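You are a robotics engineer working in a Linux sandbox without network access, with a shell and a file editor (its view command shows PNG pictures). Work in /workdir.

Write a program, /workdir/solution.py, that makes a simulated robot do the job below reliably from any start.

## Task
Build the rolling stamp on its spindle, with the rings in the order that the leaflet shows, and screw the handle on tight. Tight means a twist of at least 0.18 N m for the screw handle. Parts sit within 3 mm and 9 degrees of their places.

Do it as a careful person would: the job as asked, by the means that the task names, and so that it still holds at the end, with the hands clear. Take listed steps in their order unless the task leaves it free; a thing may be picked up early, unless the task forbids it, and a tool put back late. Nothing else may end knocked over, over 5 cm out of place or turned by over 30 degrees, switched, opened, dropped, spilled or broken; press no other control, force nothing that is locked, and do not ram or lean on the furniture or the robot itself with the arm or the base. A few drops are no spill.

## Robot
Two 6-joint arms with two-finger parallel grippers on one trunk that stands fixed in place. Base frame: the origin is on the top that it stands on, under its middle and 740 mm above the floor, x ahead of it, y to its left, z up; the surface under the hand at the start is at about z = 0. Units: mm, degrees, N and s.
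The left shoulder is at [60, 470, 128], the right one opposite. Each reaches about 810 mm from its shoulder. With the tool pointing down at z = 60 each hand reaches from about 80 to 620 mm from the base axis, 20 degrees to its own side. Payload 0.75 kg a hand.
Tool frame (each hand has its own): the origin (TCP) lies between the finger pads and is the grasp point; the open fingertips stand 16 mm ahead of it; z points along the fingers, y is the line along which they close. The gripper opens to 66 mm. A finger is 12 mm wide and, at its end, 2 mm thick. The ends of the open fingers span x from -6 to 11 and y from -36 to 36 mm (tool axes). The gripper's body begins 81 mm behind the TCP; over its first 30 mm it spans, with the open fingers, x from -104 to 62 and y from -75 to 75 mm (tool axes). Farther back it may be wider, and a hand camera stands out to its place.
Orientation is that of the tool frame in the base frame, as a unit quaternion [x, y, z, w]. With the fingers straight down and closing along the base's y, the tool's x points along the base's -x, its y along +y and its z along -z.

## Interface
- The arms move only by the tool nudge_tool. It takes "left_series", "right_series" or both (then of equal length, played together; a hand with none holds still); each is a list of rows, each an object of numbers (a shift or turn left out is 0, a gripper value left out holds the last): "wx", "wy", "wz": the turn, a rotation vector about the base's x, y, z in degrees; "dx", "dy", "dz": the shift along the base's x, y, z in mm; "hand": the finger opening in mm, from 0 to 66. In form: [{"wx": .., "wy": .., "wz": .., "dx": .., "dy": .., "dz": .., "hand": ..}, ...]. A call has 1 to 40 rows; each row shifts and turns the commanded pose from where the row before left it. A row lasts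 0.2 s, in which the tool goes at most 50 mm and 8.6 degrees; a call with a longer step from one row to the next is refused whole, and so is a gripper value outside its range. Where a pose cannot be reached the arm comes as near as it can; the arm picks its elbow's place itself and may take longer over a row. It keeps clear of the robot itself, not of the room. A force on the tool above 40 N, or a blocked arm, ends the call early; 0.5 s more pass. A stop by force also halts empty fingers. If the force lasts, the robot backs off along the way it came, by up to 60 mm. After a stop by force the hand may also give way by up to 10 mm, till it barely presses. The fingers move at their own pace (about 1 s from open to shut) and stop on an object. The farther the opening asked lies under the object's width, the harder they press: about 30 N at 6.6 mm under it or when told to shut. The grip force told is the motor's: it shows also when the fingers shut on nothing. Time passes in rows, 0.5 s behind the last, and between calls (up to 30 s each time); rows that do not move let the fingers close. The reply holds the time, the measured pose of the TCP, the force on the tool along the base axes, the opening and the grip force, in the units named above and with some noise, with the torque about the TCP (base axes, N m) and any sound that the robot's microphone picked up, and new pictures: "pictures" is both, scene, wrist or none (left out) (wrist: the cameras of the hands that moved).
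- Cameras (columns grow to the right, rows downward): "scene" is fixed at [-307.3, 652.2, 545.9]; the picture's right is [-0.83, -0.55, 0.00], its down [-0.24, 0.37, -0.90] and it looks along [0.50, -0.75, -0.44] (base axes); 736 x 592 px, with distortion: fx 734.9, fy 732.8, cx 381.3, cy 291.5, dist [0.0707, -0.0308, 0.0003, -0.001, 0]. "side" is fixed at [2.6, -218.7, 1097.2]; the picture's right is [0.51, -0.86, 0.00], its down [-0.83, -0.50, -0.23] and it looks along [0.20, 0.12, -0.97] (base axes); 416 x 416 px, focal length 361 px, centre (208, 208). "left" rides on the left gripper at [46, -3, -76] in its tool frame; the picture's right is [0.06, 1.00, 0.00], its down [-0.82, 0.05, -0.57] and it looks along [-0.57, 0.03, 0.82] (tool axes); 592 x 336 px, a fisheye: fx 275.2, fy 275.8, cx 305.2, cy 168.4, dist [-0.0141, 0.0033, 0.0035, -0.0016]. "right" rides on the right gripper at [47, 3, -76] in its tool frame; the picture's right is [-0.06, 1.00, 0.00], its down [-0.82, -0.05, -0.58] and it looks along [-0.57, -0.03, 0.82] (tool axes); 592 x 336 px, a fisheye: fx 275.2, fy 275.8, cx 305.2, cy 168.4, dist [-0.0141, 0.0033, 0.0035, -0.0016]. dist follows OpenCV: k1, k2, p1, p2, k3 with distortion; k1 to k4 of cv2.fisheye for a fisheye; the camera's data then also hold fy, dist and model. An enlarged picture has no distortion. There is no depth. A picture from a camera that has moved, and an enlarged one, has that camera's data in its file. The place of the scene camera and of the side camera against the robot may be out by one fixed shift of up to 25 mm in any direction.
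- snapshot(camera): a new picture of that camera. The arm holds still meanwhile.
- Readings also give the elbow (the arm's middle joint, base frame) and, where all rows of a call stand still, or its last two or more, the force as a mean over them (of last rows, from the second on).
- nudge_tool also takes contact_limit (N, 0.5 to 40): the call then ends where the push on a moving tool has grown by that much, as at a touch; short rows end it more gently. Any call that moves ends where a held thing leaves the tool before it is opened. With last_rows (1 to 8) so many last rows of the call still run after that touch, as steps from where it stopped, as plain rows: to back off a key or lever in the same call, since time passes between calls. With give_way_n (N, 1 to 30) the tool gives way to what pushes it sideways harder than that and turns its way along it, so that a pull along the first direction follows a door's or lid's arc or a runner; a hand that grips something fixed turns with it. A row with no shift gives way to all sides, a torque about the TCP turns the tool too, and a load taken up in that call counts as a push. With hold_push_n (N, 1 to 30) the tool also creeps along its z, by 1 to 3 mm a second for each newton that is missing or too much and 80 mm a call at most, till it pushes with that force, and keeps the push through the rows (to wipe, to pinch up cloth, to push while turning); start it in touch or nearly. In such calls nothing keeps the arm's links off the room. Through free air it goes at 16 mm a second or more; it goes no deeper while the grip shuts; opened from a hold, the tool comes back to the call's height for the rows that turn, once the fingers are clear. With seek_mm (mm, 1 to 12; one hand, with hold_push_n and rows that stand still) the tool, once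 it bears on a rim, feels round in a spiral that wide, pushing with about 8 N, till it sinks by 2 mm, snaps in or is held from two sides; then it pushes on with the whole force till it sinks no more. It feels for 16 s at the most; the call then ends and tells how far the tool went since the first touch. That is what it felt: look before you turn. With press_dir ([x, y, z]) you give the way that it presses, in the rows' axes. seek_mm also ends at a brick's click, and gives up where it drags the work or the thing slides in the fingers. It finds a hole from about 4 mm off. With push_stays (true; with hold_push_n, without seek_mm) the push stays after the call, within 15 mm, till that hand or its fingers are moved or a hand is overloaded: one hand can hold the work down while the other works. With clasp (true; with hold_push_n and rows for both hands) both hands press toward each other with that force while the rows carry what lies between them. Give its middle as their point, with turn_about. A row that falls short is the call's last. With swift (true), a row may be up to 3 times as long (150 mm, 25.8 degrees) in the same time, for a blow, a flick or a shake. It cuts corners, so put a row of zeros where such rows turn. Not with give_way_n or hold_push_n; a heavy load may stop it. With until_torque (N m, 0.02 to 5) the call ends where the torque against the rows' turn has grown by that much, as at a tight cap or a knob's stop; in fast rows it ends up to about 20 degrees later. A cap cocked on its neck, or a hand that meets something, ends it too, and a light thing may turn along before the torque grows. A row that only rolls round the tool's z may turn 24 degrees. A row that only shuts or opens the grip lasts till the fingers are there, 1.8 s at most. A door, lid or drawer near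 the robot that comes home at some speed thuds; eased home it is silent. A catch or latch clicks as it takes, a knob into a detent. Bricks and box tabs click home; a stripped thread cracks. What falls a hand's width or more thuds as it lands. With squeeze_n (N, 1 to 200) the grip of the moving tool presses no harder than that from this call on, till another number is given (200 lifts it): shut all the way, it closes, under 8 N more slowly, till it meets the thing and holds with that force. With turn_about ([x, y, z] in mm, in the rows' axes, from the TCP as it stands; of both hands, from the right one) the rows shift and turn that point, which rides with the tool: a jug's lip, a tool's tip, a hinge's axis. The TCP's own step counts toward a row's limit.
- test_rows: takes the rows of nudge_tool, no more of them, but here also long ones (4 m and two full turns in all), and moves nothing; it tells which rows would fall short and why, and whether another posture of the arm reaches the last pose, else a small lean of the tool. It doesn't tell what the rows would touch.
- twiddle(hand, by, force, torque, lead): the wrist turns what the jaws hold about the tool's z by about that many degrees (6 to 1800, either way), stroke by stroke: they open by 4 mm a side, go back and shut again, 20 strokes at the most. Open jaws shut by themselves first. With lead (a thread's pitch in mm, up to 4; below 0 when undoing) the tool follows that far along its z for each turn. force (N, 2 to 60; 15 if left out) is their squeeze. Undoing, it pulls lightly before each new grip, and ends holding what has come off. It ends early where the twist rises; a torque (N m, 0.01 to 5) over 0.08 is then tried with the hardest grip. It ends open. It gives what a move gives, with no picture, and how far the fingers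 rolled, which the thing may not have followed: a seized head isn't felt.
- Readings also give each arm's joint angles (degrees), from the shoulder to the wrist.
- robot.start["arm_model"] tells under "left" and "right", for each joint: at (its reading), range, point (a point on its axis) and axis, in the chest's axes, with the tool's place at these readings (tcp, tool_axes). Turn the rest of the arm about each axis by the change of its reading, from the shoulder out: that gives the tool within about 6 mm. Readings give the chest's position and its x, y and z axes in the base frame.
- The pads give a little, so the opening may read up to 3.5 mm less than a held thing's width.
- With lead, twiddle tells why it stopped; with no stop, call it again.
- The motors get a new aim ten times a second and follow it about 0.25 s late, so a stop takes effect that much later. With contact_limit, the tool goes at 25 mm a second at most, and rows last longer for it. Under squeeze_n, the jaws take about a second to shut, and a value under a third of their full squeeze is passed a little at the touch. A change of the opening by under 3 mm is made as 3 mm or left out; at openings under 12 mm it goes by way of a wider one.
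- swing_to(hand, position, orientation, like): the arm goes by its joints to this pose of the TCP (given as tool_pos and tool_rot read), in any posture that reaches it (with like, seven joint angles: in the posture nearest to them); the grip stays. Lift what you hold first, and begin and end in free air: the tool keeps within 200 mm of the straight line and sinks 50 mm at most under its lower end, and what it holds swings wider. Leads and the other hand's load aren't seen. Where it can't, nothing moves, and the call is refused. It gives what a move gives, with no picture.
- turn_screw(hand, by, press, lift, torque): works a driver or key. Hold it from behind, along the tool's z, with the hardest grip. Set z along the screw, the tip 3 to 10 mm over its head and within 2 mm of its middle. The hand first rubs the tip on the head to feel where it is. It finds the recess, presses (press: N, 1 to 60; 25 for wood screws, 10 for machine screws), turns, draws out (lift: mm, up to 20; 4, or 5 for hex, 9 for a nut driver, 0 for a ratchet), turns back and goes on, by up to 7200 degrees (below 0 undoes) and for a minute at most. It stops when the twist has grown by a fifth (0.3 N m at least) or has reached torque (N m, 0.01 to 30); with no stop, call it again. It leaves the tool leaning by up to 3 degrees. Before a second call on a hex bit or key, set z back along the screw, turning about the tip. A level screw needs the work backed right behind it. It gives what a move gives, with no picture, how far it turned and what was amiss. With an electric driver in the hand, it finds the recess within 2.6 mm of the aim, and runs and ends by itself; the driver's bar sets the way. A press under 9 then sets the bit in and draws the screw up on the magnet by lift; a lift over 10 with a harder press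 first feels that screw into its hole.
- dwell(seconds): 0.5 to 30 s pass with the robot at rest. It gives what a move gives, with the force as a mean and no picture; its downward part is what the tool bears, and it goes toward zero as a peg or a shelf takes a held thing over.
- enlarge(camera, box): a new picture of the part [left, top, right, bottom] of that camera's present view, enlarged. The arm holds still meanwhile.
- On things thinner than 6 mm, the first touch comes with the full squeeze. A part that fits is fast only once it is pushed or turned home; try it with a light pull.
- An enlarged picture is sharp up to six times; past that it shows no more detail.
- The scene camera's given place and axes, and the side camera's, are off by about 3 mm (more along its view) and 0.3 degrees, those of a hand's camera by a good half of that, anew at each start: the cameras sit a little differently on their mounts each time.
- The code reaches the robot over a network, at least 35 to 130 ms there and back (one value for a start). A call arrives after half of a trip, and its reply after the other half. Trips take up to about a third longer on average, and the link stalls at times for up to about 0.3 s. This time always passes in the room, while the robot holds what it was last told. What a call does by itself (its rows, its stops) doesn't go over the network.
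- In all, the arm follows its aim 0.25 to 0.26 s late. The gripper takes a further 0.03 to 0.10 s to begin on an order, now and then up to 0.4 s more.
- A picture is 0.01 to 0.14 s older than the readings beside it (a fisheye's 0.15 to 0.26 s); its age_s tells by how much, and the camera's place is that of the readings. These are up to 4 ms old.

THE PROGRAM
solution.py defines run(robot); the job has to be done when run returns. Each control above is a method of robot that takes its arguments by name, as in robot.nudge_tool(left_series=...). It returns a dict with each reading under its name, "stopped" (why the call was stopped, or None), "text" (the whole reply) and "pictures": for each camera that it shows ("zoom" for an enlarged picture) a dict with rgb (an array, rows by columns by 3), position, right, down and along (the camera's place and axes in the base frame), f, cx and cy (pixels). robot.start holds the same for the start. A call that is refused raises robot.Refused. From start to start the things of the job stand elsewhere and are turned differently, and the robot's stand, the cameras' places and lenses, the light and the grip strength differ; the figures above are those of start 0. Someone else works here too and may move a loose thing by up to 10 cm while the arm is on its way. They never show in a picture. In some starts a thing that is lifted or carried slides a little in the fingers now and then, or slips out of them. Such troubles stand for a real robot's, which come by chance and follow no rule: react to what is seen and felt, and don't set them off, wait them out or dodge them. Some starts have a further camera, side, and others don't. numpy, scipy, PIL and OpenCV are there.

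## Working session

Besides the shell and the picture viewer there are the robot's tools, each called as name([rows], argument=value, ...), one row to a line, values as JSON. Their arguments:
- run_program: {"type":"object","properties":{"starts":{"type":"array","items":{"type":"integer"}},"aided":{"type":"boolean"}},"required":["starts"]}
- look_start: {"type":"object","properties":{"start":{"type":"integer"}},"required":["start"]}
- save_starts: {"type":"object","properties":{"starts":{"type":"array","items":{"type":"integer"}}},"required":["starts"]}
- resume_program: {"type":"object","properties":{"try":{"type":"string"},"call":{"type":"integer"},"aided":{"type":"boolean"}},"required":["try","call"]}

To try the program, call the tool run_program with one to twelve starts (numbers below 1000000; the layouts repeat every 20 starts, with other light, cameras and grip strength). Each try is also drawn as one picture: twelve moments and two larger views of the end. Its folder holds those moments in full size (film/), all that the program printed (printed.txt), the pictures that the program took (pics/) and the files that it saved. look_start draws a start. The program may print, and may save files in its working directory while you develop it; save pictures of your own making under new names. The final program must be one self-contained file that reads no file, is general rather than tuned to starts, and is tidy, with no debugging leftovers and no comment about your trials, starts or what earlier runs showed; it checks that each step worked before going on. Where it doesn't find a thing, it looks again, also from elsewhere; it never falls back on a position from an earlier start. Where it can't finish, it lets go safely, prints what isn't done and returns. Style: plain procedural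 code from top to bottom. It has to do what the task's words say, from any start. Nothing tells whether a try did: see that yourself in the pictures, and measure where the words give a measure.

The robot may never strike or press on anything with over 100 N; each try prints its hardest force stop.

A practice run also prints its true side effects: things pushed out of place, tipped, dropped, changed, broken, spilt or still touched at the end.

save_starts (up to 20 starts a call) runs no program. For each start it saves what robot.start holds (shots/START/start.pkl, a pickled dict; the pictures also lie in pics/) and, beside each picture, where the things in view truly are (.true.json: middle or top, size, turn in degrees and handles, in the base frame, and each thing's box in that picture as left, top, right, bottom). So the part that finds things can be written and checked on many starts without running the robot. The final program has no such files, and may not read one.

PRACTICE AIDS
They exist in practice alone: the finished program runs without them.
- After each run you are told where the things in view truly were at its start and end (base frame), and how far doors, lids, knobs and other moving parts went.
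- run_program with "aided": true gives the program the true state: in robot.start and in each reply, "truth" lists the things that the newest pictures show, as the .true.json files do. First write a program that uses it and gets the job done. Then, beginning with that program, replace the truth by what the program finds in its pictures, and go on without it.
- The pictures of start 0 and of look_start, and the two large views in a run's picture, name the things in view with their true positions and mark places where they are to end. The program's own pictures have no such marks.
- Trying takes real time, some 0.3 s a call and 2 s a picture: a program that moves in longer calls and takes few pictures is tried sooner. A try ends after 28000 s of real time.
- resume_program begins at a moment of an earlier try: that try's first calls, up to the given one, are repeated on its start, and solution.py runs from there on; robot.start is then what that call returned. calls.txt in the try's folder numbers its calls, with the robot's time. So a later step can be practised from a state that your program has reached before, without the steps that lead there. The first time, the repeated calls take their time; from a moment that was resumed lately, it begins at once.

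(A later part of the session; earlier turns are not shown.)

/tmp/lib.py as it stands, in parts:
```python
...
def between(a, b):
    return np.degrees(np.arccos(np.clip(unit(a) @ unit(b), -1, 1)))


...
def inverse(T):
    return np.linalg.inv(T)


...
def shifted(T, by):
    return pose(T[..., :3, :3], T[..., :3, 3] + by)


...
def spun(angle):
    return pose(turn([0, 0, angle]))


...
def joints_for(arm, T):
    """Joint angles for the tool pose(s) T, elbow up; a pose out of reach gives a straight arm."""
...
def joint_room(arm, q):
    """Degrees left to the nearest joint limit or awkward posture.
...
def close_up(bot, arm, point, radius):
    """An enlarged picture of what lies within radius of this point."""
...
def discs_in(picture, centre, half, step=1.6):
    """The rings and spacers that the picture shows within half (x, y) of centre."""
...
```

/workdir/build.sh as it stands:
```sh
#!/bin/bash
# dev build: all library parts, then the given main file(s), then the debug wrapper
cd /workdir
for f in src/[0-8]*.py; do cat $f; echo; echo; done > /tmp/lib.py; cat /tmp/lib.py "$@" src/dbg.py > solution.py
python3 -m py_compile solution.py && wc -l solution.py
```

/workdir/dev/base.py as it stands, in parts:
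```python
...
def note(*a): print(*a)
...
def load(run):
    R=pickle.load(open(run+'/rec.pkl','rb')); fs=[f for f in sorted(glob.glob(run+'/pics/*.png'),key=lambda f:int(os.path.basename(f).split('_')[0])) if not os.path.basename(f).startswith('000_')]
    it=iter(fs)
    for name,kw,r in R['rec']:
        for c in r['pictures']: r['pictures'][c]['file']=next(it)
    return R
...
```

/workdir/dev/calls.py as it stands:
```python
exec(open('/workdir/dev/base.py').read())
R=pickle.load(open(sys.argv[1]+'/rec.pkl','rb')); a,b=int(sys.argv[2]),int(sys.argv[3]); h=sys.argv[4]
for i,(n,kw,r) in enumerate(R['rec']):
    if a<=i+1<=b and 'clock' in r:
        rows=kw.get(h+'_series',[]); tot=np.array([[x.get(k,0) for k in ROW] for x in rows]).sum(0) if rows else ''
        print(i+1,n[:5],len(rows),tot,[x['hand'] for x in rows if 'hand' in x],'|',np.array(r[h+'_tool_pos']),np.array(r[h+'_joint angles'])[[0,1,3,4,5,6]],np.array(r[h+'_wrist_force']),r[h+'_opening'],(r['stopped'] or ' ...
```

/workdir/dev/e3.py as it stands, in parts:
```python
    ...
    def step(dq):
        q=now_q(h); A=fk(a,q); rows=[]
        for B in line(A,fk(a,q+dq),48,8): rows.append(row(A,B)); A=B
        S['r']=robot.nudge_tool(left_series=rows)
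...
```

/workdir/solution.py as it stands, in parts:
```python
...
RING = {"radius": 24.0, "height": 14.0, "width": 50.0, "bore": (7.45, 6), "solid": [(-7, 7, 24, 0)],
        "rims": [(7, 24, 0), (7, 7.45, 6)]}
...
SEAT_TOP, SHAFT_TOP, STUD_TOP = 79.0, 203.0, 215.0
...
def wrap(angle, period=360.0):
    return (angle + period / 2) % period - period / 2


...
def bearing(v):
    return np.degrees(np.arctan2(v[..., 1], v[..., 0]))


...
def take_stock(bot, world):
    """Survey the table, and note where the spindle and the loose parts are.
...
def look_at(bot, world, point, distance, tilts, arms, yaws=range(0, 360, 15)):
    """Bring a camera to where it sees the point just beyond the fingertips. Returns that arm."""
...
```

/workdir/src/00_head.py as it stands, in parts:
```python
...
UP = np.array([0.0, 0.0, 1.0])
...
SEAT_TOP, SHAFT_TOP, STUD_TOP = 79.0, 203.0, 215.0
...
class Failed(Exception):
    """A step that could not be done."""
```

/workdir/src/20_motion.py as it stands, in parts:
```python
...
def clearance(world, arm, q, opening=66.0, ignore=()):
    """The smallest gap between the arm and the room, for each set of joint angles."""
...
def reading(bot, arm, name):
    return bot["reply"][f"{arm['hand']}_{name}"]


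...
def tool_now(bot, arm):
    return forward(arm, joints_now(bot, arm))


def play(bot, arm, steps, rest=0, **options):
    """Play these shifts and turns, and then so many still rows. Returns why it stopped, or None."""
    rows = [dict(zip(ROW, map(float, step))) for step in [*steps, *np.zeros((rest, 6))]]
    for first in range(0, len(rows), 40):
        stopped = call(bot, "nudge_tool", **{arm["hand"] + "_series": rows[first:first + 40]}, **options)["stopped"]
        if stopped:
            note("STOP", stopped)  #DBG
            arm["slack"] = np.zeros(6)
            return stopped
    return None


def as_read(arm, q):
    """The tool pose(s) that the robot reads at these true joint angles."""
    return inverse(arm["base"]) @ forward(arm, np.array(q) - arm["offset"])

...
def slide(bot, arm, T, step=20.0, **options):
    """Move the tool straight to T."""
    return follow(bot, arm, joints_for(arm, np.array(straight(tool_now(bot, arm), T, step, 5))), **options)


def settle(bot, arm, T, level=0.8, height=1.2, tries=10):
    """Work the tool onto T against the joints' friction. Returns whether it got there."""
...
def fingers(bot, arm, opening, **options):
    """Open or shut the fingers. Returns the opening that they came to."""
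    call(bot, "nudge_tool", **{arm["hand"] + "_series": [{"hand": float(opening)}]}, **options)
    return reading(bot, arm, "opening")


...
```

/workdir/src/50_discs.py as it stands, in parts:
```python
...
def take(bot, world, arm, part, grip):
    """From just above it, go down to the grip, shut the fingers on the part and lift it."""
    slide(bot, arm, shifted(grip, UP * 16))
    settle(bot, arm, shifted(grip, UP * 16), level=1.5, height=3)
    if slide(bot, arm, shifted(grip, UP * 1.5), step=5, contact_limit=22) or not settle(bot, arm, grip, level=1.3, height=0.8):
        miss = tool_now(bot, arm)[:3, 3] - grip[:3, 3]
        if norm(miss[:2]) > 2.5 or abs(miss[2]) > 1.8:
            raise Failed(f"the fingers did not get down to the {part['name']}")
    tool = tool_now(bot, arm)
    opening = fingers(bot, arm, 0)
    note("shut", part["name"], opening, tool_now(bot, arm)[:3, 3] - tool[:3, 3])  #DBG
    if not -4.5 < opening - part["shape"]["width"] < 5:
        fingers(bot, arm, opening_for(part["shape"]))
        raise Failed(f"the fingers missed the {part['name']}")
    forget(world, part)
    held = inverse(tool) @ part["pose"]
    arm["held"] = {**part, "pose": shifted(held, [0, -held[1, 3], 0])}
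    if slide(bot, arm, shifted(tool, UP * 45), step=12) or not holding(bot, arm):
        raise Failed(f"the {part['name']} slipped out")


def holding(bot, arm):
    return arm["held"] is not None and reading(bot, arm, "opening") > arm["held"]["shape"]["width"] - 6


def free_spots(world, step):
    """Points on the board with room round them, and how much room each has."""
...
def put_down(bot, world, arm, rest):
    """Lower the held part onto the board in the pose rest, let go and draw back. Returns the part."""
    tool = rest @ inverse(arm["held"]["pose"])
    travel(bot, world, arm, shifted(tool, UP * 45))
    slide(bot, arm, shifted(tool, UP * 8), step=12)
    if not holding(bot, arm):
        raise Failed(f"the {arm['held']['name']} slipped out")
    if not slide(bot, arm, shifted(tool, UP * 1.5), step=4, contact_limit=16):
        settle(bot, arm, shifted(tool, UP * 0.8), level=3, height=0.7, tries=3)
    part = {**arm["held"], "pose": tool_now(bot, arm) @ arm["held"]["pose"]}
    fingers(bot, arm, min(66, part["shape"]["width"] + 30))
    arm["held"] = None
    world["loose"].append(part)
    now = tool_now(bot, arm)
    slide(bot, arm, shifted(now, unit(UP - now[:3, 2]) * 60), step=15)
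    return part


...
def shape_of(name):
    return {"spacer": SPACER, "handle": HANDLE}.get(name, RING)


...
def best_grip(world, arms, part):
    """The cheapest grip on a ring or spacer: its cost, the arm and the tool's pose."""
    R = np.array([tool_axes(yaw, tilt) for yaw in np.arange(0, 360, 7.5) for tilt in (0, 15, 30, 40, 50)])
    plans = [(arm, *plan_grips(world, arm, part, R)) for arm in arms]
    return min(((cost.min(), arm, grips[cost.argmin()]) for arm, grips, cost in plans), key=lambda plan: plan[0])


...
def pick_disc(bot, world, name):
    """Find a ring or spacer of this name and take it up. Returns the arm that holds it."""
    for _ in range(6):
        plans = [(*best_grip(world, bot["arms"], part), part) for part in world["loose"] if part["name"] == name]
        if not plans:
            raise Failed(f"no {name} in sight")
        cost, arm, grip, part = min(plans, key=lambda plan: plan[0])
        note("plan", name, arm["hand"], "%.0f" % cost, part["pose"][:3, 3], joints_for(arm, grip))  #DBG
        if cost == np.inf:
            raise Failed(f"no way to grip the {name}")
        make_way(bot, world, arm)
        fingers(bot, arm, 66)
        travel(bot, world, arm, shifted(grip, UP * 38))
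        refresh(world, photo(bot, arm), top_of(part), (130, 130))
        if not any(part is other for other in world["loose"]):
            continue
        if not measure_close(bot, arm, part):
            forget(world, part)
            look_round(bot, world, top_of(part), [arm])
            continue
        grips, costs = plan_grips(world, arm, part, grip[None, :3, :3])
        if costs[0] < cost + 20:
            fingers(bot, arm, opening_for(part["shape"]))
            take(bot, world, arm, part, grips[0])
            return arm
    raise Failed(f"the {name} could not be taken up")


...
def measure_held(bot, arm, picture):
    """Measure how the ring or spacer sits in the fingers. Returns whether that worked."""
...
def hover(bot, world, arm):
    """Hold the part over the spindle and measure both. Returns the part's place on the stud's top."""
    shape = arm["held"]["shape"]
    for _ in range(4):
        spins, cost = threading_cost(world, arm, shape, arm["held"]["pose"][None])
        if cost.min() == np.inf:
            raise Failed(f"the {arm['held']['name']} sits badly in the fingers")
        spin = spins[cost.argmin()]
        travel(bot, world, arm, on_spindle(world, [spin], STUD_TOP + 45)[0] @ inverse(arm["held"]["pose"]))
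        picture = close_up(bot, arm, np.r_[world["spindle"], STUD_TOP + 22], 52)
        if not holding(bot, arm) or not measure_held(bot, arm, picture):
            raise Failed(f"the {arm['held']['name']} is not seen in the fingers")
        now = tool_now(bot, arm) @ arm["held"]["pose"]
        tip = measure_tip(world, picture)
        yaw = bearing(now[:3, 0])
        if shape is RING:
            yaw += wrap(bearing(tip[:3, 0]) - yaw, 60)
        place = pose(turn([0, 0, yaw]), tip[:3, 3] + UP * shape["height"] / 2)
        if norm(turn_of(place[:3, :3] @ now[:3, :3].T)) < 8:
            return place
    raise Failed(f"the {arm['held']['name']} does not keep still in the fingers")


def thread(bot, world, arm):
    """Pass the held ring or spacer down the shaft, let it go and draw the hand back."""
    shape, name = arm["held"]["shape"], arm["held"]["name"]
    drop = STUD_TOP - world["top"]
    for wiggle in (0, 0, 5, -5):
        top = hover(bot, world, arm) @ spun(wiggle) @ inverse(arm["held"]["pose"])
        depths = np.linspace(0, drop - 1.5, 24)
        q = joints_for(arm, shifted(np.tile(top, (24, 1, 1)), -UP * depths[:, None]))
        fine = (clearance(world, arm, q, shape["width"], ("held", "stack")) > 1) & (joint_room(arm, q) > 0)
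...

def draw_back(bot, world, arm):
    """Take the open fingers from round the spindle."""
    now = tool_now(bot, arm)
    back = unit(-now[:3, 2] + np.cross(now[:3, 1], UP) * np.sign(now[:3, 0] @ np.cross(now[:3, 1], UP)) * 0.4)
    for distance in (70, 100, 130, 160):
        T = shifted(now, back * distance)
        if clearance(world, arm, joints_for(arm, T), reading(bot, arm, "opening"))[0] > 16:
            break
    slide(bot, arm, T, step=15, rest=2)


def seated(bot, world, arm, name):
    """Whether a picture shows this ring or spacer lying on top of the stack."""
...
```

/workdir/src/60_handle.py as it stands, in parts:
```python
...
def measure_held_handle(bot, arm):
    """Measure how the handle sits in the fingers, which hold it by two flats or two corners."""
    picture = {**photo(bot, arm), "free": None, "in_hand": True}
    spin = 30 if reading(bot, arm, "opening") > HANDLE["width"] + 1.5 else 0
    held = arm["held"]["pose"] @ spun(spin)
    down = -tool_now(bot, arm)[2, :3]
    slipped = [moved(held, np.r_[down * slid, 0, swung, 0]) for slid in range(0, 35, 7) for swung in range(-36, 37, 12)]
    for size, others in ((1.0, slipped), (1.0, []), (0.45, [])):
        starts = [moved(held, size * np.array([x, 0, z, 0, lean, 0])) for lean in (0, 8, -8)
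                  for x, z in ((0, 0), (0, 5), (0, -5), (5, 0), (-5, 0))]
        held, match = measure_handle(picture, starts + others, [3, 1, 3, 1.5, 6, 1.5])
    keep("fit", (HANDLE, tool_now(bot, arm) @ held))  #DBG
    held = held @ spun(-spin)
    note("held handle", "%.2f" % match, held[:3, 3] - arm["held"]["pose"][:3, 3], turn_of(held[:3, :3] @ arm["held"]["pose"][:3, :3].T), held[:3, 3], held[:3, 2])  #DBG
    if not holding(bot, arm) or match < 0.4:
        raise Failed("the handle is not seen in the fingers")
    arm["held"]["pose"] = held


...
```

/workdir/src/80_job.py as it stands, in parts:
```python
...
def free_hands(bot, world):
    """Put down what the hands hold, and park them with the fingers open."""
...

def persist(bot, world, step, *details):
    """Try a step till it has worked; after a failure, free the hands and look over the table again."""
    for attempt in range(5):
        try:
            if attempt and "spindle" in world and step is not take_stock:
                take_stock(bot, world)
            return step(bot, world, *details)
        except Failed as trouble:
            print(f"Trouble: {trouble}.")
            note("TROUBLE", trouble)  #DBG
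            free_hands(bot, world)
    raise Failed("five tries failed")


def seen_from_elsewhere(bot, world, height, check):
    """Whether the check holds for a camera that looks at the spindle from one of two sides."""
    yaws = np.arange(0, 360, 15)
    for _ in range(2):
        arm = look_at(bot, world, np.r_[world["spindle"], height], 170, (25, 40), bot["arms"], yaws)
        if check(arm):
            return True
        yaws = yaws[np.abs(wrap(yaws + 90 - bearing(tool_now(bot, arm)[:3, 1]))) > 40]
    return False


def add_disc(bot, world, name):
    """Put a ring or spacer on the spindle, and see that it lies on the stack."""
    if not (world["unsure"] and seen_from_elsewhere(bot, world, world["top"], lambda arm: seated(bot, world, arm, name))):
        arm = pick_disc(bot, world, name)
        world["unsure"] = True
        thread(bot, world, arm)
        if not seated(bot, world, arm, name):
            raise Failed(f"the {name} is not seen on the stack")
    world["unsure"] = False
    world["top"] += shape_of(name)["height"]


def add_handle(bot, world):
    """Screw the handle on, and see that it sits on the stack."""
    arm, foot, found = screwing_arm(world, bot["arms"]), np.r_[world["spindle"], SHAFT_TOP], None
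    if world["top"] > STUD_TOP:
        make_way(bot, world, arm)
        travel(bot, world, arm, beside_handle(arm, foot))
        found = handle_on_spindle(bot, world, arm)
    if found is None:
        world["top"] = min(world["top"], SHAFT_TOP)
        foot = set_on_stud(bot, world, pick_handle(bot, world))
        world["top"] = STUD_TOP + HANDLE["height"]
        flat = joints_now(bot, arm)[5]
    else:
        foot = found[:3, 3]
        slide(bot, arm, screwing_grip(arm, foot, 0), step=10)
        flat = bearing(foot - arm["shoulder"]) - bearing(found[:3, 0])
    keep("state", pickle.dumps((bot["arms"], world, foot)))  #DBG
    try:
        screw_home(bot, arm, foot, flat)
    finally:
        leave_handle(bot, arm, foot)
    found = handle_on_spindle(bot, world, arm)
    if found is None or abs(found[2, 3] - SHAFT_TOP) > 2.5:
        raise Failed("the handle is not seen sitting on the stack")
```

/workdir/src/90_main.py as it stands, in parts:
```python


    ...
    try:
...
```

```bash
cd /workdir && grep -nE "TROUBLE|DROP|new place|STOP|sought|stand |tip |on spindle|SOUND" runs/024_start408/log.txt | cut -c1-190 | head -70
```

```text
4:  44   78.7 stand [326.   -79.92  -0.02] 0.8068013799901429
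18:  69  140.2 tip 0.76 [ 0.86  0.51 -0.01] [0.06 0.18 0.34]
29:  96  182.7 tip 0.78 [0.15 0.9  0.03] [-0.07 -0.01  0.22]
40: 120  217.2 tip 0.78 [ 0.42  0.99 -0.09] [-0.05 -0.17 -0.3 ]
51: 145  254.1 tip 0.83 [0.19 1.24 0.05] [-0.1  -0.01 -0.21]
62: 168  290.4 tip 0.74 [ 1.06  0.73 -0.07] [0.1  0.09 0.09]
72: 194  325.5 DROP right width 34.4 at [294.0, -160.6, 255.8]
73: 195  330.9 STOP the held thing left the tool
74: 195  330.9 TROUBLE the right arm was stopped on its way: the held thing left the tool
75: 240  409.7 stand [326.1  -79.85   0.36] 0.6325668700140779
87: 264  461.2 tip 0.79 [ 0.33  0.57 -0.09] [-0.07 -0.12 -0.16]
98: 290  494.2 tip 0.79 [ 0.1   0.49 -0.06] [-0.03 -0.09 -0.26]
109: 320  531.2 tip 0.80 [-0.26  0.5   0.07] [-0.12 -0.1  -0.13]
110: 320  531.2 DROP right width 34.0 at [326.4, -84.2, 238.4]
111: 321  534.3 STOP the held thing left the tool
114: 329  542.8 STOP stopped in row 9 (right hand): the force on the tool changed by as much as was asked; the commanded pose now lies on the row's line, as far along as the tool got
117: 332  547.2 TROUBLE the spacer is not seen on the stack
118: 377  623.9 stand [337.01 -86.25   0.21] 0.606183476938672
129: 396  669.2 tip 0.83 [ 0.89  0.58 -0.  ] [0.06 0.18 0.59]
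140: 418  702.5 tip 0.78 [ 0.18  1.18 -0.03] [-0.02 -0.01  0.53]
151: 444  737.8 tip 0.83 [0.37 0.62 0.09] [ 0.13  0.23 -0.01]
163: 471  782.6 DROP right width 24.8 at [370.5, -328.5, 73.6]
164: 472  784.7 STOP the held thing left the tool
165: 473  786.1 STOP stopped in row 3 (right hand): the force on the tool changed by as much as was asked; the commanded pose now lies on the row's line, as far along as the tool got
172: 485  810.6 DROP right width 25.2 at [342.1, -146.9, 298.8]
173: 486  815.5 STOP the held thing left the tool
174: 486  815.5 TROUBLE the right arm was stopped on its way: the held thing left the tool
175: 531  894.0 stand [336.88 -86.11   0.2 ] 0.617191404297851
195: 572  978.3 tip 0.76 [-0.72 -0.04  0.03] [0.06 0.14 0.2 ]
216: 616 1109.0 STOP stopped in row 12 (right hand): the torque grew by the amount asked; the commanded pose is now the measured one
226: 632 1127.8 on spindle 0.87 [0.4  0.96 0.27] 0.12653848064804918
```

```bash
cd /workdir && grep -nE "TROUBLE|DROP|new place|STOP|sought|SOUND" runs/024_start412/log.txt | cut -c1-220 | head -40; python3 dev/stat.py "runs/024_*" | cut -c1-250
```

```text
85: 229  380.3 DROP left width 49.3 at [214.7, 15.4, 236.1]
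86: 230  383.0 STOP the held thing left the tool
89: 242  393.7 STOP stopped in row 5 (left hand): the force on the tool passed its limit at 41 N (the readings are from after the stop); the commanded pose is now the measured one
92: 245  397.2 TROUBLE the green is not seen on the stack
115: 333  554.5 DROP right width 33.0 at [128.9, -208.6, 60.0]
116: 334  557.2 STOP the held thing left the tool
117: 334  557.2 TROUBLE the spacer slipped out
160: 472  784.3 DROP left width 49.0 at [294.7, 93.1, 270.5]
161: 473  788.1 STOP the held thing left the tool
162: 473  788.1 TROUBLE the left arm was stopped on its way: the held thing left the tool
174: 537  913.7 DROP left width 49.0 at [222.2, 40.6, 295.9]
175: 538  919.9 STOP the held thing left the tool
176: 538  919.9 TROUBLE the left arm was stopped on its way: the held thing left the tool
201: 636 1103.6 STOP stopped in row 3 (right hand): the force on the tool changed by as much as was asked; the commanded pose now lies on the row's line, as far along as the tool got
231: 706 1286.1 STOP stopped in row 11 (left hand): the torque grew by the amount asked; the commanded pose is now the measured one
024_start400 close min 0.96 maxd 1.5 | held n11 min 0.92 d 5.9 r 2 | tip 0.66 d 1.6 | down n11 short 2.5 | seat 0.77 z 0.9 | hh 0.77 d 3.7 | flats n11 z -6.0 3.5 strokes 8
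024_start406 close min 0.94 maxd 1.9 | held n11 min 0.89 d 3.3 r 4 | tip 0.66 d 1.7 | down n11 short 4.7 | seat 0.07 z 1.3 | hh 0.70 d 2.6 | flats n11 z -10.2 3.2 strokes 8
024_start408 close min 0.95 maxd 2.0 | held n11 min 0.94 d 1.9 r 1 | tip 0.74 d 1.3 | down n11 short 24.4 | seat 0.05 z 1.1 | hh 0.56 d 3.5 | flats n9 z -0.1 3.1 strokes 8
024_start412 close min 0.94 maxd 2.1 | held n12 min 0.86 d 3.7 r 2 | tip 0.47 d 1.4 | down n12 short 66.3 | seat 0.03 z 1.3 | hh 0.76 d 2.1 | flats n9 z -2.8 3.3 strokes 8
024_start413 close min 0.02 maxd 2.2 | held n15 min 0.82 d 2.0 r 18 | tip 0.58 d 2.3 | down n13 short 106.4 | seat 0.08 z 1.1 | hh 0.41 d 4.1 | flats n9 z -1.0 3.4 strokes 8
024_start417 close min 0.96 maxd 2.0 | held n11 min 0.89 d 4.1 r 4 | tip 0.52 d 1.9 | down n11 short 27.3 | seat 0.80 z 1.5 | hh 0.81 d 1.3 | flats n13 z -6.5 3.5 strokes 8
```

```bash
cd /workdir && sed -n 105,118p runs/024_start408/log.txt | cut -c1-220; python3 dev/calls.py runs/024_start408 319 336 right | cut -c1-230; sed -n 84,92p runs/024_start412/log.txt | cut -c1-200;  python3 dev/calls.py runs/024_start412 229 246 left | cut -c1-230
```

```text
 313  520.3    settled 1 [ 0.62  0.32 -0.79]
 316  523.1    settled 2 [-0.98 -0.82 -0.75]
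 317  524.8 shut spacer 34.0 [ 0.18  0.5  -0.11]
 320  531.2 held 0.97 [-0.13  0.31  0.9 ] [-0.18 -0.82  0.09]
 320  531.2 tip 0.80 [-0.26  0.5   0.07] [-0.12 -0.1  -0.13]
 320  531.2 DROP right width 34.0 at [326.4, -84.2, 238.4]
 321  534.3 STOP the held thing left the tool
 324  536.6    settled 3 [-0.79 -0.03  1.36]
 328  540.5    unsettled [-1.67 -1.98 -1.04]
 329  542.8 STOP stopped in row 9 (right hand): the force on the tool changed by as much as was asked; the commanded pose now lies on the row's line, as far along as the tool got
 329  542.8 down spacer 30.1 of 54.5 (56.0) [-5.78  7.73] [-6.1, -4.4, -6.7] 0.0
 332  547.2 seated spacer 0.20 [ 0.16 -0.48 -0.09] 0.29617766364653597 [ 35.55   0.15 132.47]
 332  547.2 TROUBLE the spacer is not seen on the stack
 377  623.9 stand [337.01 -86.25   0.21] 0.606183476938672
319 nudge 21 [ -1.2  100.29 189.66  18.84 -16.6  -96.64] [] | [323.3 -78.4 276. ] [55.6  3.6 81.1  1.2 67.1 -1.1] [-0.6 -2.3  1.4] 34.0  
321 nudge 4 [  1.91  -9.74 -24.49   2.61  -0.43  -0.43] [] | [326.3 -84.5 238.3] [54.2  2.4 89.9  3.2 58.8 -2.5] [ 5.8 10.3  2.8] 0.0 the held thing left the tool 
322 nudge 1 [-3.53  0.55  2.03  0.55 -0.23  0.16] [] | [324.9 -84.7 240.3] [54.4  1.9 90.3  3.1 58.3 -2.3] [ 7.5 10.8  4.1] 0.0  
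323 nudge 1 [-0.72  1.94 -4.56 -0.32  0.46  0.24] [] | [324.2 -84.3 240.3] [54.5  1.9 90.4  3.1 58.2 -2.2] [4.6 4.6 2.4] 0.0  
324 nudge 1 [ 0.25  1.54 -4.2  -0.45  0.23  0.26] [] | [322.8 -83.2 240.2] [54.7  1.9 90.5  3.1 58.1 -2.2] [3.6 3.9 5.2] 0.0  
325 nudge 5 [  2.08  -1.25 -16.28  -0.34   0.18  -0.24] [] | [322.7 -81.6 232.8] [54.7  1.6 92.5  3.6 55.4 -2.7] [ 3.8  8.2 12.9] 0.0  
326 nudge 1 [ 0.64 -1.91 -4.64 -0.98  0.31 -0.28] [] | [323.5 -82.5 232.7] [54.6  1.6 92.6  3.3 55.4 -2.4] [ 3.3  6.3 12.7] 0.0  
327 nudge 1 [-0.19 -0.83 -4.41 -0.77  0.46  0.  ] [] | [322.3 -85.  225.9] [54.6  1.9 93.1  3.2 55.9 -2.6] [-0.4  2.2  5.7] 0.0  
328 nudge 1 [ 1.99  2.64  2.81  0.61 -0.33 -0.26] [] | [322.  -85.2 224.8] [54.6  2.  93.1  3.2 56.1 -2.3] [-6.8 -7.2 -0.9] 0.0  
329 nudge 10 [  2.08   2.11 -43.75   0.8   -0.1   -0.1 ] [] | [318.3 -75.7 204.8] [55.4  2.3 97.5  4.4 48.8 -2.9] [-6.1 -4.4 -6.7] 0.0 stopped in row 9 (right hand): the force 
330 nudge 1 [0 0 0 0 0 0] [59.0] | [301.7 -64.8 206.3] [57.4  2.1 97.5  5.5 48.7 -2.9] [-11.9   3.9   0.2] 57.6  
331 nudge 7 [-26.02 -49.32  47.87  -0.13   0.1    0.15] [] | [ 297.  -120.5  253.5] [54.1 -7.7 99.6  4.5 56.9 -3.3] [5.1 9.8 2.3] 59.2  
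333 nudge 1 [0 0 0 0 0 0] [66.0] | [ 297.3 -120.3  253.6] [54.1 -7.8 99.6  4.5 56.7 -3.3] [3.3 2.9 3.8] 66.0  
334 nudge 12 [  54.35 -285.36   50.99  -17.81   24.36  -44.37] [] | [ 353.8 -407.1  305.9] [ 11.2  -9.7  85.9   1.3 103.6  -0.3] [ 2.   1.3 -4.8] 66.0  
335 nudge 0  [] | [ 353.8 -407.2  306.2] [ 11.2  -9.7  85.8   1.3 103.6  -0.3] [ 0.7  0.6 -6.6] 66.0  
336 nudge 0  [] | [ 353.8 -407.3  307.3] [ 11.2  -9.8  85.7   1.3 103.6  -0.3] [ 1.6  0.6 -4.4] 66.0  
 229  380.3 tip 0.78 [-0.59 -0.09 -0.07] [ 0.18 -0.26  0.85]
 229  380.3 DROP left width 49.3 at [214.7, 15.4, 236.1]
 230  383.0 STOP the held thing left the tool
 237  388.3    settled 7 [-0.38 -0.4   1.31]
 241  392.1    unsettled [-0.04 -0.17  5.94]
 242  393.7 STOP stopped in row 5 (left hand): the force on the tool passed its limit at 41 N (the readings are from after the stop); the commanded pose is now the measured one
 242  393.7 down green 2.2 of 68.5 (70.0) [ 1.03 -5.07] [-1.7, 3.1, -1.6] 0.0
 245  397.2 seated green 0.12 [0.04 0.17 0.11] 0.30328980058369037 [101.96   0.03  93.64]
 245  397.2 TROUBLE the green is not seen on the stack
230 nudge 4 [ -3.19  12.69 -30.36  -3.33   1.38   1.18] [] | [214.8  15.6 235.5] [72.   3.1 90.4 -2.4 54.9  5.8] [ 1.2 -7.9 -1.3] 0.0 the held thing left the tool 
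231 nudge 1 [-0.55  0.01  8.88 -0.52 -0.89 -0.59] [] | [214.   17.2 239.8] [72.   2.6 90.4 -2.4 55.2  5.4] [-0.2 -1.3 -5.6] 0.0  
232 nudge 1 [ 1.1  -1.99 -3.38  0.45 -0.09 -0.15] [] | [214.5  16.7 241.8] [72.   2.6 90.1 -2.4 55.2  4.8] [-2.3  2.6 -5.8] 0.0  
233 nudge 1 [ 0.79 -1.7  -4.58  0.47  0.18  0.27] [] | [214.8  16.5 243.1] [72.   2.6 89.9 -2.4 55.3  4.8] [-1.8  4.9 -3.2] 0.0  
234 nudge 1 [ 0.25 -0.77 -1.55  0.15  0.02  0.17] [] | [216.4  16.5 244.7] [72.   2.6 89.6 -3.1 55.5  5.4] [-2.6 10.5 -5.2] 0.0  
235 nudge 1 [-1.33 -0.55 -4.56  0.2   0.38 -0.24] [] | [215.3  16.  244.4] [72.   2.6 89.6 -2.8 55.5  5.5] [-2.4  6.3 -1.7] 0.0  
236 nudge 1 [-0.1  -0.07 -4.35  0.32 -0.04 -0.34] [] | [216.   14.5 244. ] [72.   2.8 89.7 -2.8 54.9  5.3] [ 0.6 -1.8  5.1] 0.0  
237 nudge 1 [-0.7   1.56 -3.48  0.76  0.25 -0.02] [] | [215.   14.9 241.9] [72.1  2.8 90.  -2.6 54.9  5. ] [ 0.6 -1.3  4.5] 0.0  
238 nudge 5 [  3.04   0.03 -13.36  -0.    -0.25   0.66] [] | [217.  13. 234.] [72.1  2.9 91.6 -3.3 52.4  5.7] [ 2.5 -8.3 16.9] 0.0  
239 nudge 1 [-1.48  2.02 -4.38  0.77  0.57 -0.12] [] | [216.3  14.  234. ] [72.1  2.7 91.9 -3.  52.3  5.5] [ 1.3 -4.9 15.6] 0.0  
240 nudge 1 [-0.33  0.59 -8.04  1.2   0.51  0.18] [] | [216.6  14.9 233.9] [72.1  2.6 92.  -3.1 52.4  5.7] [ 1.5 -3.3 20.6] 0.0  
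241 nudge 1 [-0.93 -0.62 -7.68  1.03  0.57 -0.22] [] | [215.5  15.3 233.6] [72.   2.6 91.9 -2.8 52.7  5.6] [-2.4  5.1 19.4] 0.0  
242 nudge 15 [  3.65   0.1  -68.2    0.85  -0.25   0.59] [] | [216.7  10.6 234.7] [72.1  2.5 92.6 -2.9 50.2  5.7] [-1.7  3.1 -1.6] 0.0 stopped in row 5 (left hand): the force  
243 nudge 1 [0 0 0 0 0 0] [66.0] | [217.2  10.7 235.2] [72.1  2.5 92.6 -3.2 50.2  5.7] [-0.8  1.8 -1.2] 65.6  
244 nudge 7 [-24.73  50.51  47.55   0.26  -0.1   -0.31] [] | [196.3  57.  277.8] [73.1 -6.9 95.  -3.6 57.8  6.4] [ 3.9 -9.9  3.2] 65.6  
246 nudge 1 [0 0 0 0 0 0] [66.0] | [196.2  57.2 277.7] [73.2 -6.9 95.  -3.6 57.8  6.4] [  3.4 -10.5   3.8] 65.6  
```

```bash
cd /workdir && python3 - <<'EOF'
import pickle,glob
for f in sorted(glob.glob('runs/0[12]*/rec.pkl')):
    try: R=pickle.load(open(f,'rb'))
    except Exception as e: continue
    for i,(n,kw,r) in enumerate(R['rec']):
        if r.get('stopped') and 'left the tool' not in r['stopped'] and 'as was asked' not in r['stopped'] and 'torque grew' not in r['stopped']:
            print(f[5:-8],i,r['stopped'][:200],r['left_opening'],r['right_opening'])
EOF
grep -hE "TROUBLE" runs/02[0-3]*/log.txt | cut -c1-200 | head -30
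```

```text
014_start42 105 the arm has no room for the strokes 28.3 55.7
014_start42 107 the arm has no room for the strokes 28.3 55.7
020_start113 437 stopped in row 3 (right hand): it sank and bears again, or is held from two sides; the commanded pose is now the measured one 58.7 25.3
024_start412 241 stopped in row 5 (left hand): the force on the tool passed its limit at 41 N (the readings are from after the stop); the commanded pose is now the measured one 0.0 59.2
 453  798.5 TROUBLE the fingers missed the handle on the stud
 114  209.1 TROUBLE the spacer sits badly in the fingers
 199  338.3 TROUBLE the right arm was stopped on its way: the held thing left the tool
 422  705.7 TROUBLE the handle slipped out
 484  827.8 TROUBLE the right arm was stopped on its way: the held thing left the tool
 535  926.2 TROUBLE the handle stands out of reach
 586 1028.1 TROUBLE the handle stands out of reach
 637 1128.2 TROUBLE the handle stands out of reach
  63  136.0 TROUBLE the left arm was stopped on its way: the held thing left the tool
 362  594.3 TROUBLE the orange slipped out
 421  708.3 TROUBLE the orange slipped out
 573  941.4 TROUBLE the handle slipped out
 193  320.1 TROUBLE the right arm was stopped on its way: the held thing left the tool
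 332  544.1 TROUBLE the spacer is not seen in the fingers
 483  782.3 TROUBLE the right arm was stopped on its way: the held thing left the tool
 534  878.4 TROUBLE no way to grip the handle
 585  980.2 TROUBLE no way to grip the handle
 636 1079.4 TROUBLE no way to grip the handle
 687 1178.7 TROUBLE no way to grip the handle
  44   78.7 TROUBLE the spindle's stand was not found
  89  171.2 TROUBLE the spindle's stand was not found
 133  258.6 TROUBLE the spindle's stand was not found
 177  346.4 TROUBLE the spindle's stand was not found
 221  433.6 TROUBLE the spindle's stand was not found
  63  133.0 TROUBLE the red slipped out
 357  587.1 TROUBLE the spacer slipped out
 285  452.7 TROUBLE the orange slipped out
 456  750.6 TROUBLE the left arm was stopped on its way: the held thing left the tool
 507  847.8 TROUBLE no way to grip the handle
 558  947.6 TROUBLE no way to grip the handle
```

```bash
cd /workdir && grep -nE "DROP|TROUBLE" runs/023_start40[19]/log.txt | cut -c1-160; python3 - <<'EOF'
import pickle,glob
import numpy as np
for f in sorted(glob.glob('runs/02[0-3]*/rec.pkl')):
    R=pickle.load(open(f,'rb'))
    for i,(n,kw,r) in enumerate(R['rec']):
        if 'text' in r and 'left the tool' in r['text'] or (r.get('stopped') and 'left' in r['stopped'] and r['stopped']!='the held thing left the tool' and 'as was asked' not in r['stopped'] and 'torque grew' not in r['stopped']):
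            print(f,i,r['text'][:700])
EOF
```

```text
runs/023_start401/log.txt:17:  62  129.8 DROP left width 49.2 at [212.9, 10.9, 313.1]
runs/023_start401/log.txt:19:  63  136.0 TROUBLE the left arm was stopped on its way: the held thing left the tool
runs/023_start401/log.txt:119: 361  591.2 DROP left width 49.2 at [149.0, 249.5, 75.3]
runs/023_start401/log.txt:121: 362  594.3 TROUBLE the orange slipped out
runs/023_start401/log.txt:132: 420  705.4 DROP left width 49.2 at [146.7, 251.8, 74.9]
runs/023_start401/log.txt:134: 421  708.3 TROUBLE the orange slipped out
runs/023_start401/log.txt:179: 572  938.7 DROP right width 24.8 at [257.5, -359.2, 72.1]
runs/023_start401/log.txt:181: 573  941.4 TROUBLE the handle slipped out
runs/023_start409/log.txt:18:  62  130.1 DROP left width 48.8 at [289.3, 208.9, 71.6]
runs/023_start409/log.txt:20:  63  133.0 TROUBLE the red slipped out
runs/023_start409/log.txt:129: 356  584.6 DROP right width 34.5 at [440.7, -135.9, 56.2]
runs/023_start409/log.txt:131: 357  587.1 TROUBLE the spacer slipped out
runs/023_start400/rec.pkl 421 clock: 705.7
left_tool_pos: [351.0, 409.8, 313.1]
left_tool_rot: [0.104, 0.994, -0.015, -0.002]
left_wrist_force: [3.1, 0.5, 3.2]
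left_wrist_torque: [-0.03, 0.24, -0.02]
left_opening: 66.0
left_grip_force: 0.2
left_joint angles: [10.6, -9.7, 0.0, 84.5, 1.7, 105.4, -1.0]
left_elbow: [67.9, 469.1, 434.1]
right_tool_pos: [340.2, -284.5, 68.2]
right_tool_rot: [0.937, 0.113, 0.327, -0.056]
right_wrist_force: [0.9, -1.6, 0.6]
right_wrist_torque: [0.15, 0.05, 0.1]
right_opening: 0.0
right_grip_force: 20.4
right_joint angles: [43.0, -10.3, 0.0, 144.7, -59.3, 18.9, -98.1]
right_elbow: [62.9, -467.2, 434.2]
right joints allow a turn about the tool's z of: [270.0, -70.0]
chest position: [-0.0, -0.0, 12
```

```bash
cd /workdir && grep -nE "DROP|TROUBLE" runs/023_start400/log.txt | cut -c1-160; python3 dev/calls.py runs/023_start400 417 425 right | cut -c1-250;  python3 - <<'EOF'
import pickle
R=pickle.load(open('/workdir/runs/023_start400/rec.pkl','rb'))
n,kw,r=R['rec'][421]; print(r['text'][640:]); print(r['stopped']); print([k for k in r])
EOF
```

```text
73: 198  334.5 DROP right width 33.3 at [247.7, -102.9, 313.0]
75: 199  338.3 TROUBLE the right arm was stopped on its way: the held thing left the tool
122: 342  591.2 DROP left width 49.5 at [225.9, 27.6, 235.7]
158: 422  705.7 TROUBLE the handle slipped out
169: 483  822.4 DROP right width 25.2 at [332.4, 29.4, 93.7]
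171: 484  827.8 TROUBLE the right arm was stopped on its way: the held thing left the tool
177: 535  926.2 TROUBLE the handle stands out of reach
183: 586 1028.1 TROUBLE the handle stands out of reach
190: 637 1128.2 TROUBLE the handle stands out of reach
417 nudge 1 [ 3.44 -0.87  0.52 -0.15 -0.09 -0.56] [] | [ 336.7 -286.4   39.9] [ 43.2  -5.4 147.4 -82.3  16.3 -74. ] [-2.2 -2.   2. ] 66.0  
418 nudge 1 [ 3.4  -0.35  1.35 -0.1  -0.29 -0.33] [] | [ 338.1 -288.6   38.6] [ 42.8  -5.1 147.4 -82.5  16.4 -74. ] [-6.6 -4.6  1.8] 66.0  
419 nudge 4 [ -6.91  -2.   -19.32  -0.76   1.14   0.59] [] | [ 336.1 -288.9   23.1] [ 42.9  -2.  148.1 -93.   16.1 -63.1] [ 3.3 -0.6  3.8] 66.0  
420 nudge 1 [ 1.51  0.94  0.48  0.02 -0.45 -0.14] [] | [ 336.8 -288.6   23.1] [ 42.9  -1.9 148.2 -94.8  16.3 -61.3] [ 0.8 -0.2  3.3] 66.0  
421 nudge 1 [0 0 0 0 0 0] [0.0] | [ 336.3 -289.5   22.4] [ 43.1  -1.8 148.2 -93.8  16.6 -62.3] [ 0.5 -2.1  2.8] 25.0  
422 nudge 5 [ 6.17  7.42 57.61  2.22 -1.93  0.11] [] | [ 340.2 -284.5   68.2] [ 43.  -10.3 144.7 -59.3  18.9 -98.1] [ 0.9 -1.6  0.6] 0.0 stopped in row 5 (right hand): the held  
423 nudge 1 [0 0 0 0 0 0] [66.0] | [ 340.2 -284.    68.3] [ 43.  -10.3 144.7 -59.4  18.7 -98.1] [0.5 3.1 0.9] 65.5  
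424 nudge 29 [  16.16 -121.04  230.8    71.6    15.49 -167.57] [] | [ 356.9 -404.3  299.7] [ 11.7  -8.7  86.    1.3 103.4   0.4] [-4.5 -0.8 -3.5] 65.5  
425 nudge 0  [] | [ 357.  -404.3  299.8] [ 11.6  -8.7  86.    1.3 103.4   0.5] [-4.6 -0.5 -3.1] 65.5  
 tool's z of: [270.0, -70.0]
chest position: [-0.0, -0.0, 128.0]
chest axes: [[1.0, 0.0, 0.0], [0.0, 1.0, 0.0], [0.0, 0.0, 1.0]]
stopped in row 5 (right hand): the held thing left the tool; the commanded pose is now the measured one
stopped in row 5 (right hand): the held thing left the tool; the commanded pose is now the measured one
['stopped', 'text', 'clock', 'left_tool_pos', 'left_tool_rot', 'left_wrist_force', 'left_wrist_torque', 'left_opening', 'left_grip_force', 'left_joint angles', 'left_elbow', 'right_tool_pos', 'right_tool_rot', 'right_wrist_force', 'right_wrist_torque', 'right_opening', 'right_grip_force', 'right_joint angles', 'right_elbow', "right joints allow a turn about the tool's z of", 'chest position', 'chest axes', 'stopped in row 5 (right hand)', 'pictures']
```

```bash
cd /workdir && cp -r src bak/src_024 && python3 - <<'EOF'
import re
def sub(f,a,b,n=1):
    s=open(f).read(); assert s.count(a)==n,(f,a,s.count(a)); open(f,'w').write(s.replace(a,b))
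sub('src/00_head.py','''    """A step that could not be done."""
''','''    """A step that could not be done."""


class Dropped(Failed):
    """The held part has left the fingers."""
''')
sub('src/20_motion.py','''def play(bot, arm, steps, rest=0, **options):''','''def holding(bot, arm):
    return arm["held"] is not None and reading(bot, arm, "opening") > arm["held"]["shape"]["width"] - 6


def play(bot, arm, steps, rest=0, **options):''')
sub('src/20_motion.py','''            arm["slack"] = np.zeros(6)
            return stopped
    return None
''','''            arm["slack"] = np.zeros(6)
        if arm["held"] and not holding(bot, arm):
            name, arm["held"] = arm["held"]["name"], None
            raise Dropped(f"the {name} slipped out of the fingers")
        if stopped:
            return stopped
    return None
''')
sub('src/50_discs.py','''    if slide(bot, arm, shifted(tool, UP * 45), step=12) or not holding(bot, arm):
        raise Failed(f"the {part['name']} slipped out")


def holding(bot, arm):
    return arm["held"] is not None and reading(bot, arm, "opening") > arm["held"]["shape"]["width"] - 6
''','''    if slide(bot, arm, shifted(tool, UP * 45), step=12):
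        raise Failed(f"the {part['name']} could not be lifted")
''')
sub('src/50_discs.py','''    if not holding(bot, arm):
        raise Failed(f"the {arm['held']['name']} slipped out")
    if not slide''','''    if not slide''')
sub('src/50_discs.py','''        if not holding(bot, arm) or not measure_held(bot, arm, picture):''','''        if not measure_held(bot, arm, picture):''')
s=open('src/50_discs.py').read()
a=s.index('def thread('); b=s.index('def draw_back(')
s=s[:a]+'''def pass_down(bot, world, arm, top):
    """Lower the held part along the shaft, from the tool pose top, as far as the hand has room.

    Returns whether it went on; if not, it is lifted off again.
    """
    depths = np.linspace(0, STUD_TOP - world["top"] - 1.5, 24)
    q = joints_for(arm, shifted(np.tile(top, (24, 1, 1)), -UP * depths[:, None]))
    fine = (clearance(world, arm, q, arm["held"]["shape"]["width"], ("held", "stack")) > 1) & (joint_room(arm, q) > 0)
    deepest = depths[max(np.cumprod(fine).sum() - 1, 0)]
    slide(bot, arm, shifted(top, UP * 6), step=12)
    settle(bot, arm, shifted(top, UP * 4), level=0.8, height=2)
    stopped = slide(bot, arm, shifted(top, -UP * 9), step=4, contact_limit=20)
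    if not stopped:
        settle(bot, arm, shifted(top, -UP * 9), level=1.0, height=2, tries=3)
        for _ in range(2):
            if not stopped and top[2, 3] - tool_now(bot, arm)[2, 3] < deepest - 3:
                stopped = slide(bot, arm, shifted(top, -UP * deepest), step=5, contact_limit=22)
    now = tool_now(bot, arm)
    depth = top[2, 3] - now[2, 3]
    note("down", arm["held"]["name"], "%.1f of %.1f (%.1f)" % (depth, deepest, STUD_TOP - world["top"]), (now[:3, 3] - top[:3, 3])[:2], reading(bot, arm, "wrist_force"), reading(bot, arm, "opening"))  #DBG
    if depth > min(32, deepest - 3.5):
        return True
    slide(bot, arm, shifted(now, UP * (depth + 30)), step=8)
    return False


def thread(bot, world, arm):
    """Pass the held ring or spacer down the shaft, let it go and draw the hand back."""
    shape, name = arm["held"]["shape"], arm["held"]["name"]
    for wiggle in (0, 0, 5, -5):
        top = hover(bot, world, arm) @ spun(wiggle) @ inverse(arm["held"]["pose"])
        try:
            if pass_down(bot, world, arm, top):
                break
        except Dropped:
            print(f"The {name} slipped out of the fingers over the spindle.")
            note("TROUBLE slipped over the spindle")  #DBG
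            break
    else:
        raise Failed(f"the {name} does not go onto the shaft")
    fingers(bot, arm, min(66, shape["width"] + 24))
    arm["held"] = None
    draw_back(bot, world, arm)


'''+s[b:]
s+='''

def caught_on_top(bot, world, arm, name):
    """Whether a picture shows this ring or spacer caught on the shaft's top; it then counts as loose."""
    tip = np.r_[world["spindle"], STUD_TOP]
    picture = close_up(bot, arm, tip, 50)
    shape = shape_of(name)
    for part in discs_in(picture, tip, (10, 10)):
        note("caught", part["name"], part["match"], part["pose"][:3, 3] - tip, between(part["pose"][:3, 2], UP))  #DBG
        if part["name"] == name and part["match"] > 0.7 and part["pose"][2, 3] > max(world["top"] + shape["height"] / 2 + 4, SHAFT_TOP - 15):
            world["loose"] = [other for other in world["loose"] if other["name"] != name] + [part]
            return True
    return False
'''
open('src/50_discs.py','w').write(s)
sub('src/60_handle.py','if not holding(bot, arm) or match < 0.4:','if match < 0.4:')
EOF
grep -n "holding(" src/*.py; python3 - <<'EOF'
import json,glob
f=glob.glob('/workdir/shots/0/pics/*scene.true.json')[0]
for t in json.load(open(f))['things']:
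    if 'spindle' in t['name'] or 'red' in t['name']: print(t)
EOF
```

```text
src/20_motion.py:102:def holding(bot, arm):
src/20_motion.py:114:        if arm["held"] and not holding(bot, arm):
src/80_job.py:20:                if not holding(bot, arm):
{'name': 'red stamp ring', 'centre': [235.0, 255.0, 16.0], 'size': [50.0, 51.0, 14.0], 'yaw': -90.0, 'tilt': 0, 'foot_top_z': [9.0, 23.0], 'box': [137, 467, 189, 509]}
{'name': 'stamp spindle', 'centre': [225.0, 20.0, 114.0], 'size': [44.0, 44.0, 202.0], 'yaw': -90.0, 'tilt': 0, 'foot_top_z': [13.0, 215.0], 'box': [291, 243, 326, 371]}
```

```bash
cd /workdir && python3 - <<'EOF'
def sub(f,a,b,n=1):
    s=open(f).read(); assert s.count(a)==n,(f,a,s.count(a)); open(f,'w').write(s.replace(a,b))
s=open('src/50_discs.py').read()
a=s.index('def caught_on_top(')
s=s[:a]+'''def caught_on_top(bot, world, arm, name):
    """Whether a picture shows this ring or spacer caught on the shaft's top; it then counts as loose."""
    tip = np.r_[world["spindle"], STUD_TOP]
    lowest = max(world["top"] + shape_of(name)["height"] / 2 + 4, SHAFT_TOP - 15)
    finds = discs_in(close_up(bot, arm, tip, 50), tip, (10, 10))
    note("caught", [(part["name"], round(part["match"], 2), part["pose"][:3, 3] - tip, between(part["pose"][:3, 2], UP).round()) for part in finds])  #DBG
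    finds = [part for part in finds if part["name"] == name and part["match"] > 0.7 and part["pose"][2, 3] > lowest]
    world["loose"] += finds[:1]
    return bool(finds)
'''
open('src/50_discs.py','w').write(s)
sub('src/50_discs.py','''    """Find a ring or spacer of this name and take it up. Returns the arm that holds it."""
    for _ in range(6):
        plans = [(*best_grip(world, bot["arms"], part), part) for part in world["loose"] if part["name"] == name]
        if not plans:
            raise Failed(f"no {name} in sight")
''','''    """Take up a ring or spacer of this name, first of all one caught on the shaft. Returns the arm that holds it."""
    for _ in range(6):
        parts = [part for part in world["loose"] if part["name"] == name]
        if not parts:
            raise Failed(f"no {name} in sight")
        caught = [part for part in parts if part["pose"][2, 3] > SEAT_TOP]
        plans = [(*best_grip(world, bot["arms"], part), part) for part in caught or parts]
''')
s=open('src/80_job.py').read()
a=s.index('def persist('); b=s.index('def add_handle(')
s=s[:a]+'''def persist(bot, world, step, *details):
    """Try a step till it has worked; after a failure, free the hands and look over the table again."""
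    for attempt in range(6):
        try:
            if attempt and step is not take_stock:
                take_stock(bot, world)
            return step(bot, world, *details)
        except Failed as trouble:
            print(f"Trouble: {trouble}.")
            note("TROUBLE", trouble)  #DBG
            free_hands(bot, world)
    raise Failed("six tries failed")


def seen_on_spindle(bot, world, check, name, height):
    """Whether the check on this part holds for a camera that looks at the spindle from one of two sides."""
    yaws = np.arange(0, 360, 15)
    for _ in range(2):
        arm = look_at(bot, world, np.r_[world["spindle"], height], 170, (25, 40), bot["arms"], yaws)
        if check(bot, world, arm, name):
            return True
        yaws = yaws[np.abs(wrap(yaws + 90 - bearing(tool_now(bot, arm)[:3, 1]))) > 40]
    return False


def add_disc(bot, world, name):
    """Put a ring or spacer on the spindle, and see that it lies on the stack.

    After a failed try it may be there already, or be caught on the shaft's top.
    """
    if not (world["unsure"] and seen_on_spindle(bot, world, seated, name, world["top"])):
        if world["unsure"] and seen_on_spindle(bot, world, caught_on_top, name, STUD_TOP):
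            print(f"The {name} is caught on the shaft, and is taken off again.")
        arm = pick_disc(bot, world, name)
        world["unsure"] = True
        thread(bot, world, arm)
        if not seated(bot, world, arm, name):
            raise Failed(f"the {name} is not seen on the stack")
    world["unsure"] = False
    world["top"] += shape_of(name)["height"]


'''+s[b:]
open('src/80_job.py','w').write(s)
EOF
cat > dev/inject2.py <<'EOF'

# ---- test rig: lets go of parts just over the stud, turned or off the middle
_pass = pass_down
_rng = np.random.default_rng(); _n = [0]
def pass_down(bot, world, arm, top):
    if _n[0] < 4 and _rng.random() < (0.5 if arm["held"]["shape"] is RING else 0.25):
        _n[0] += 1
        held = arm["held"]["pose"]; off = _rng.normal(0, 1.2, 3) * [1, 1, 0]; spin = _rng.choice([-1, 1]) * _rng.uniform(8, 30)
        T = shifted(top @ held @ spun(spin), off) @ inverse(held)
        slide(bot, arm, shifted(T, UP * 6), step=12); settle(bot, arm, shifted(T, UP * 4), level=0.8, height=2)
        note('DROP', arm["held"]["name"], off, spin); print('test drop', arm["held"]["name"])
        fingers(bot, arm, reading(bot, arm, "opening") + 8); fingers(bot, arm, 0)
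    return _pass(bot, world, arm, top)
EOF
./build.sh src/90_main.py && cat dev/inject2.py >> solution.py && python3 -m py_compile solution.py && echo ok
```

```text
1899 solution.py
ok
```

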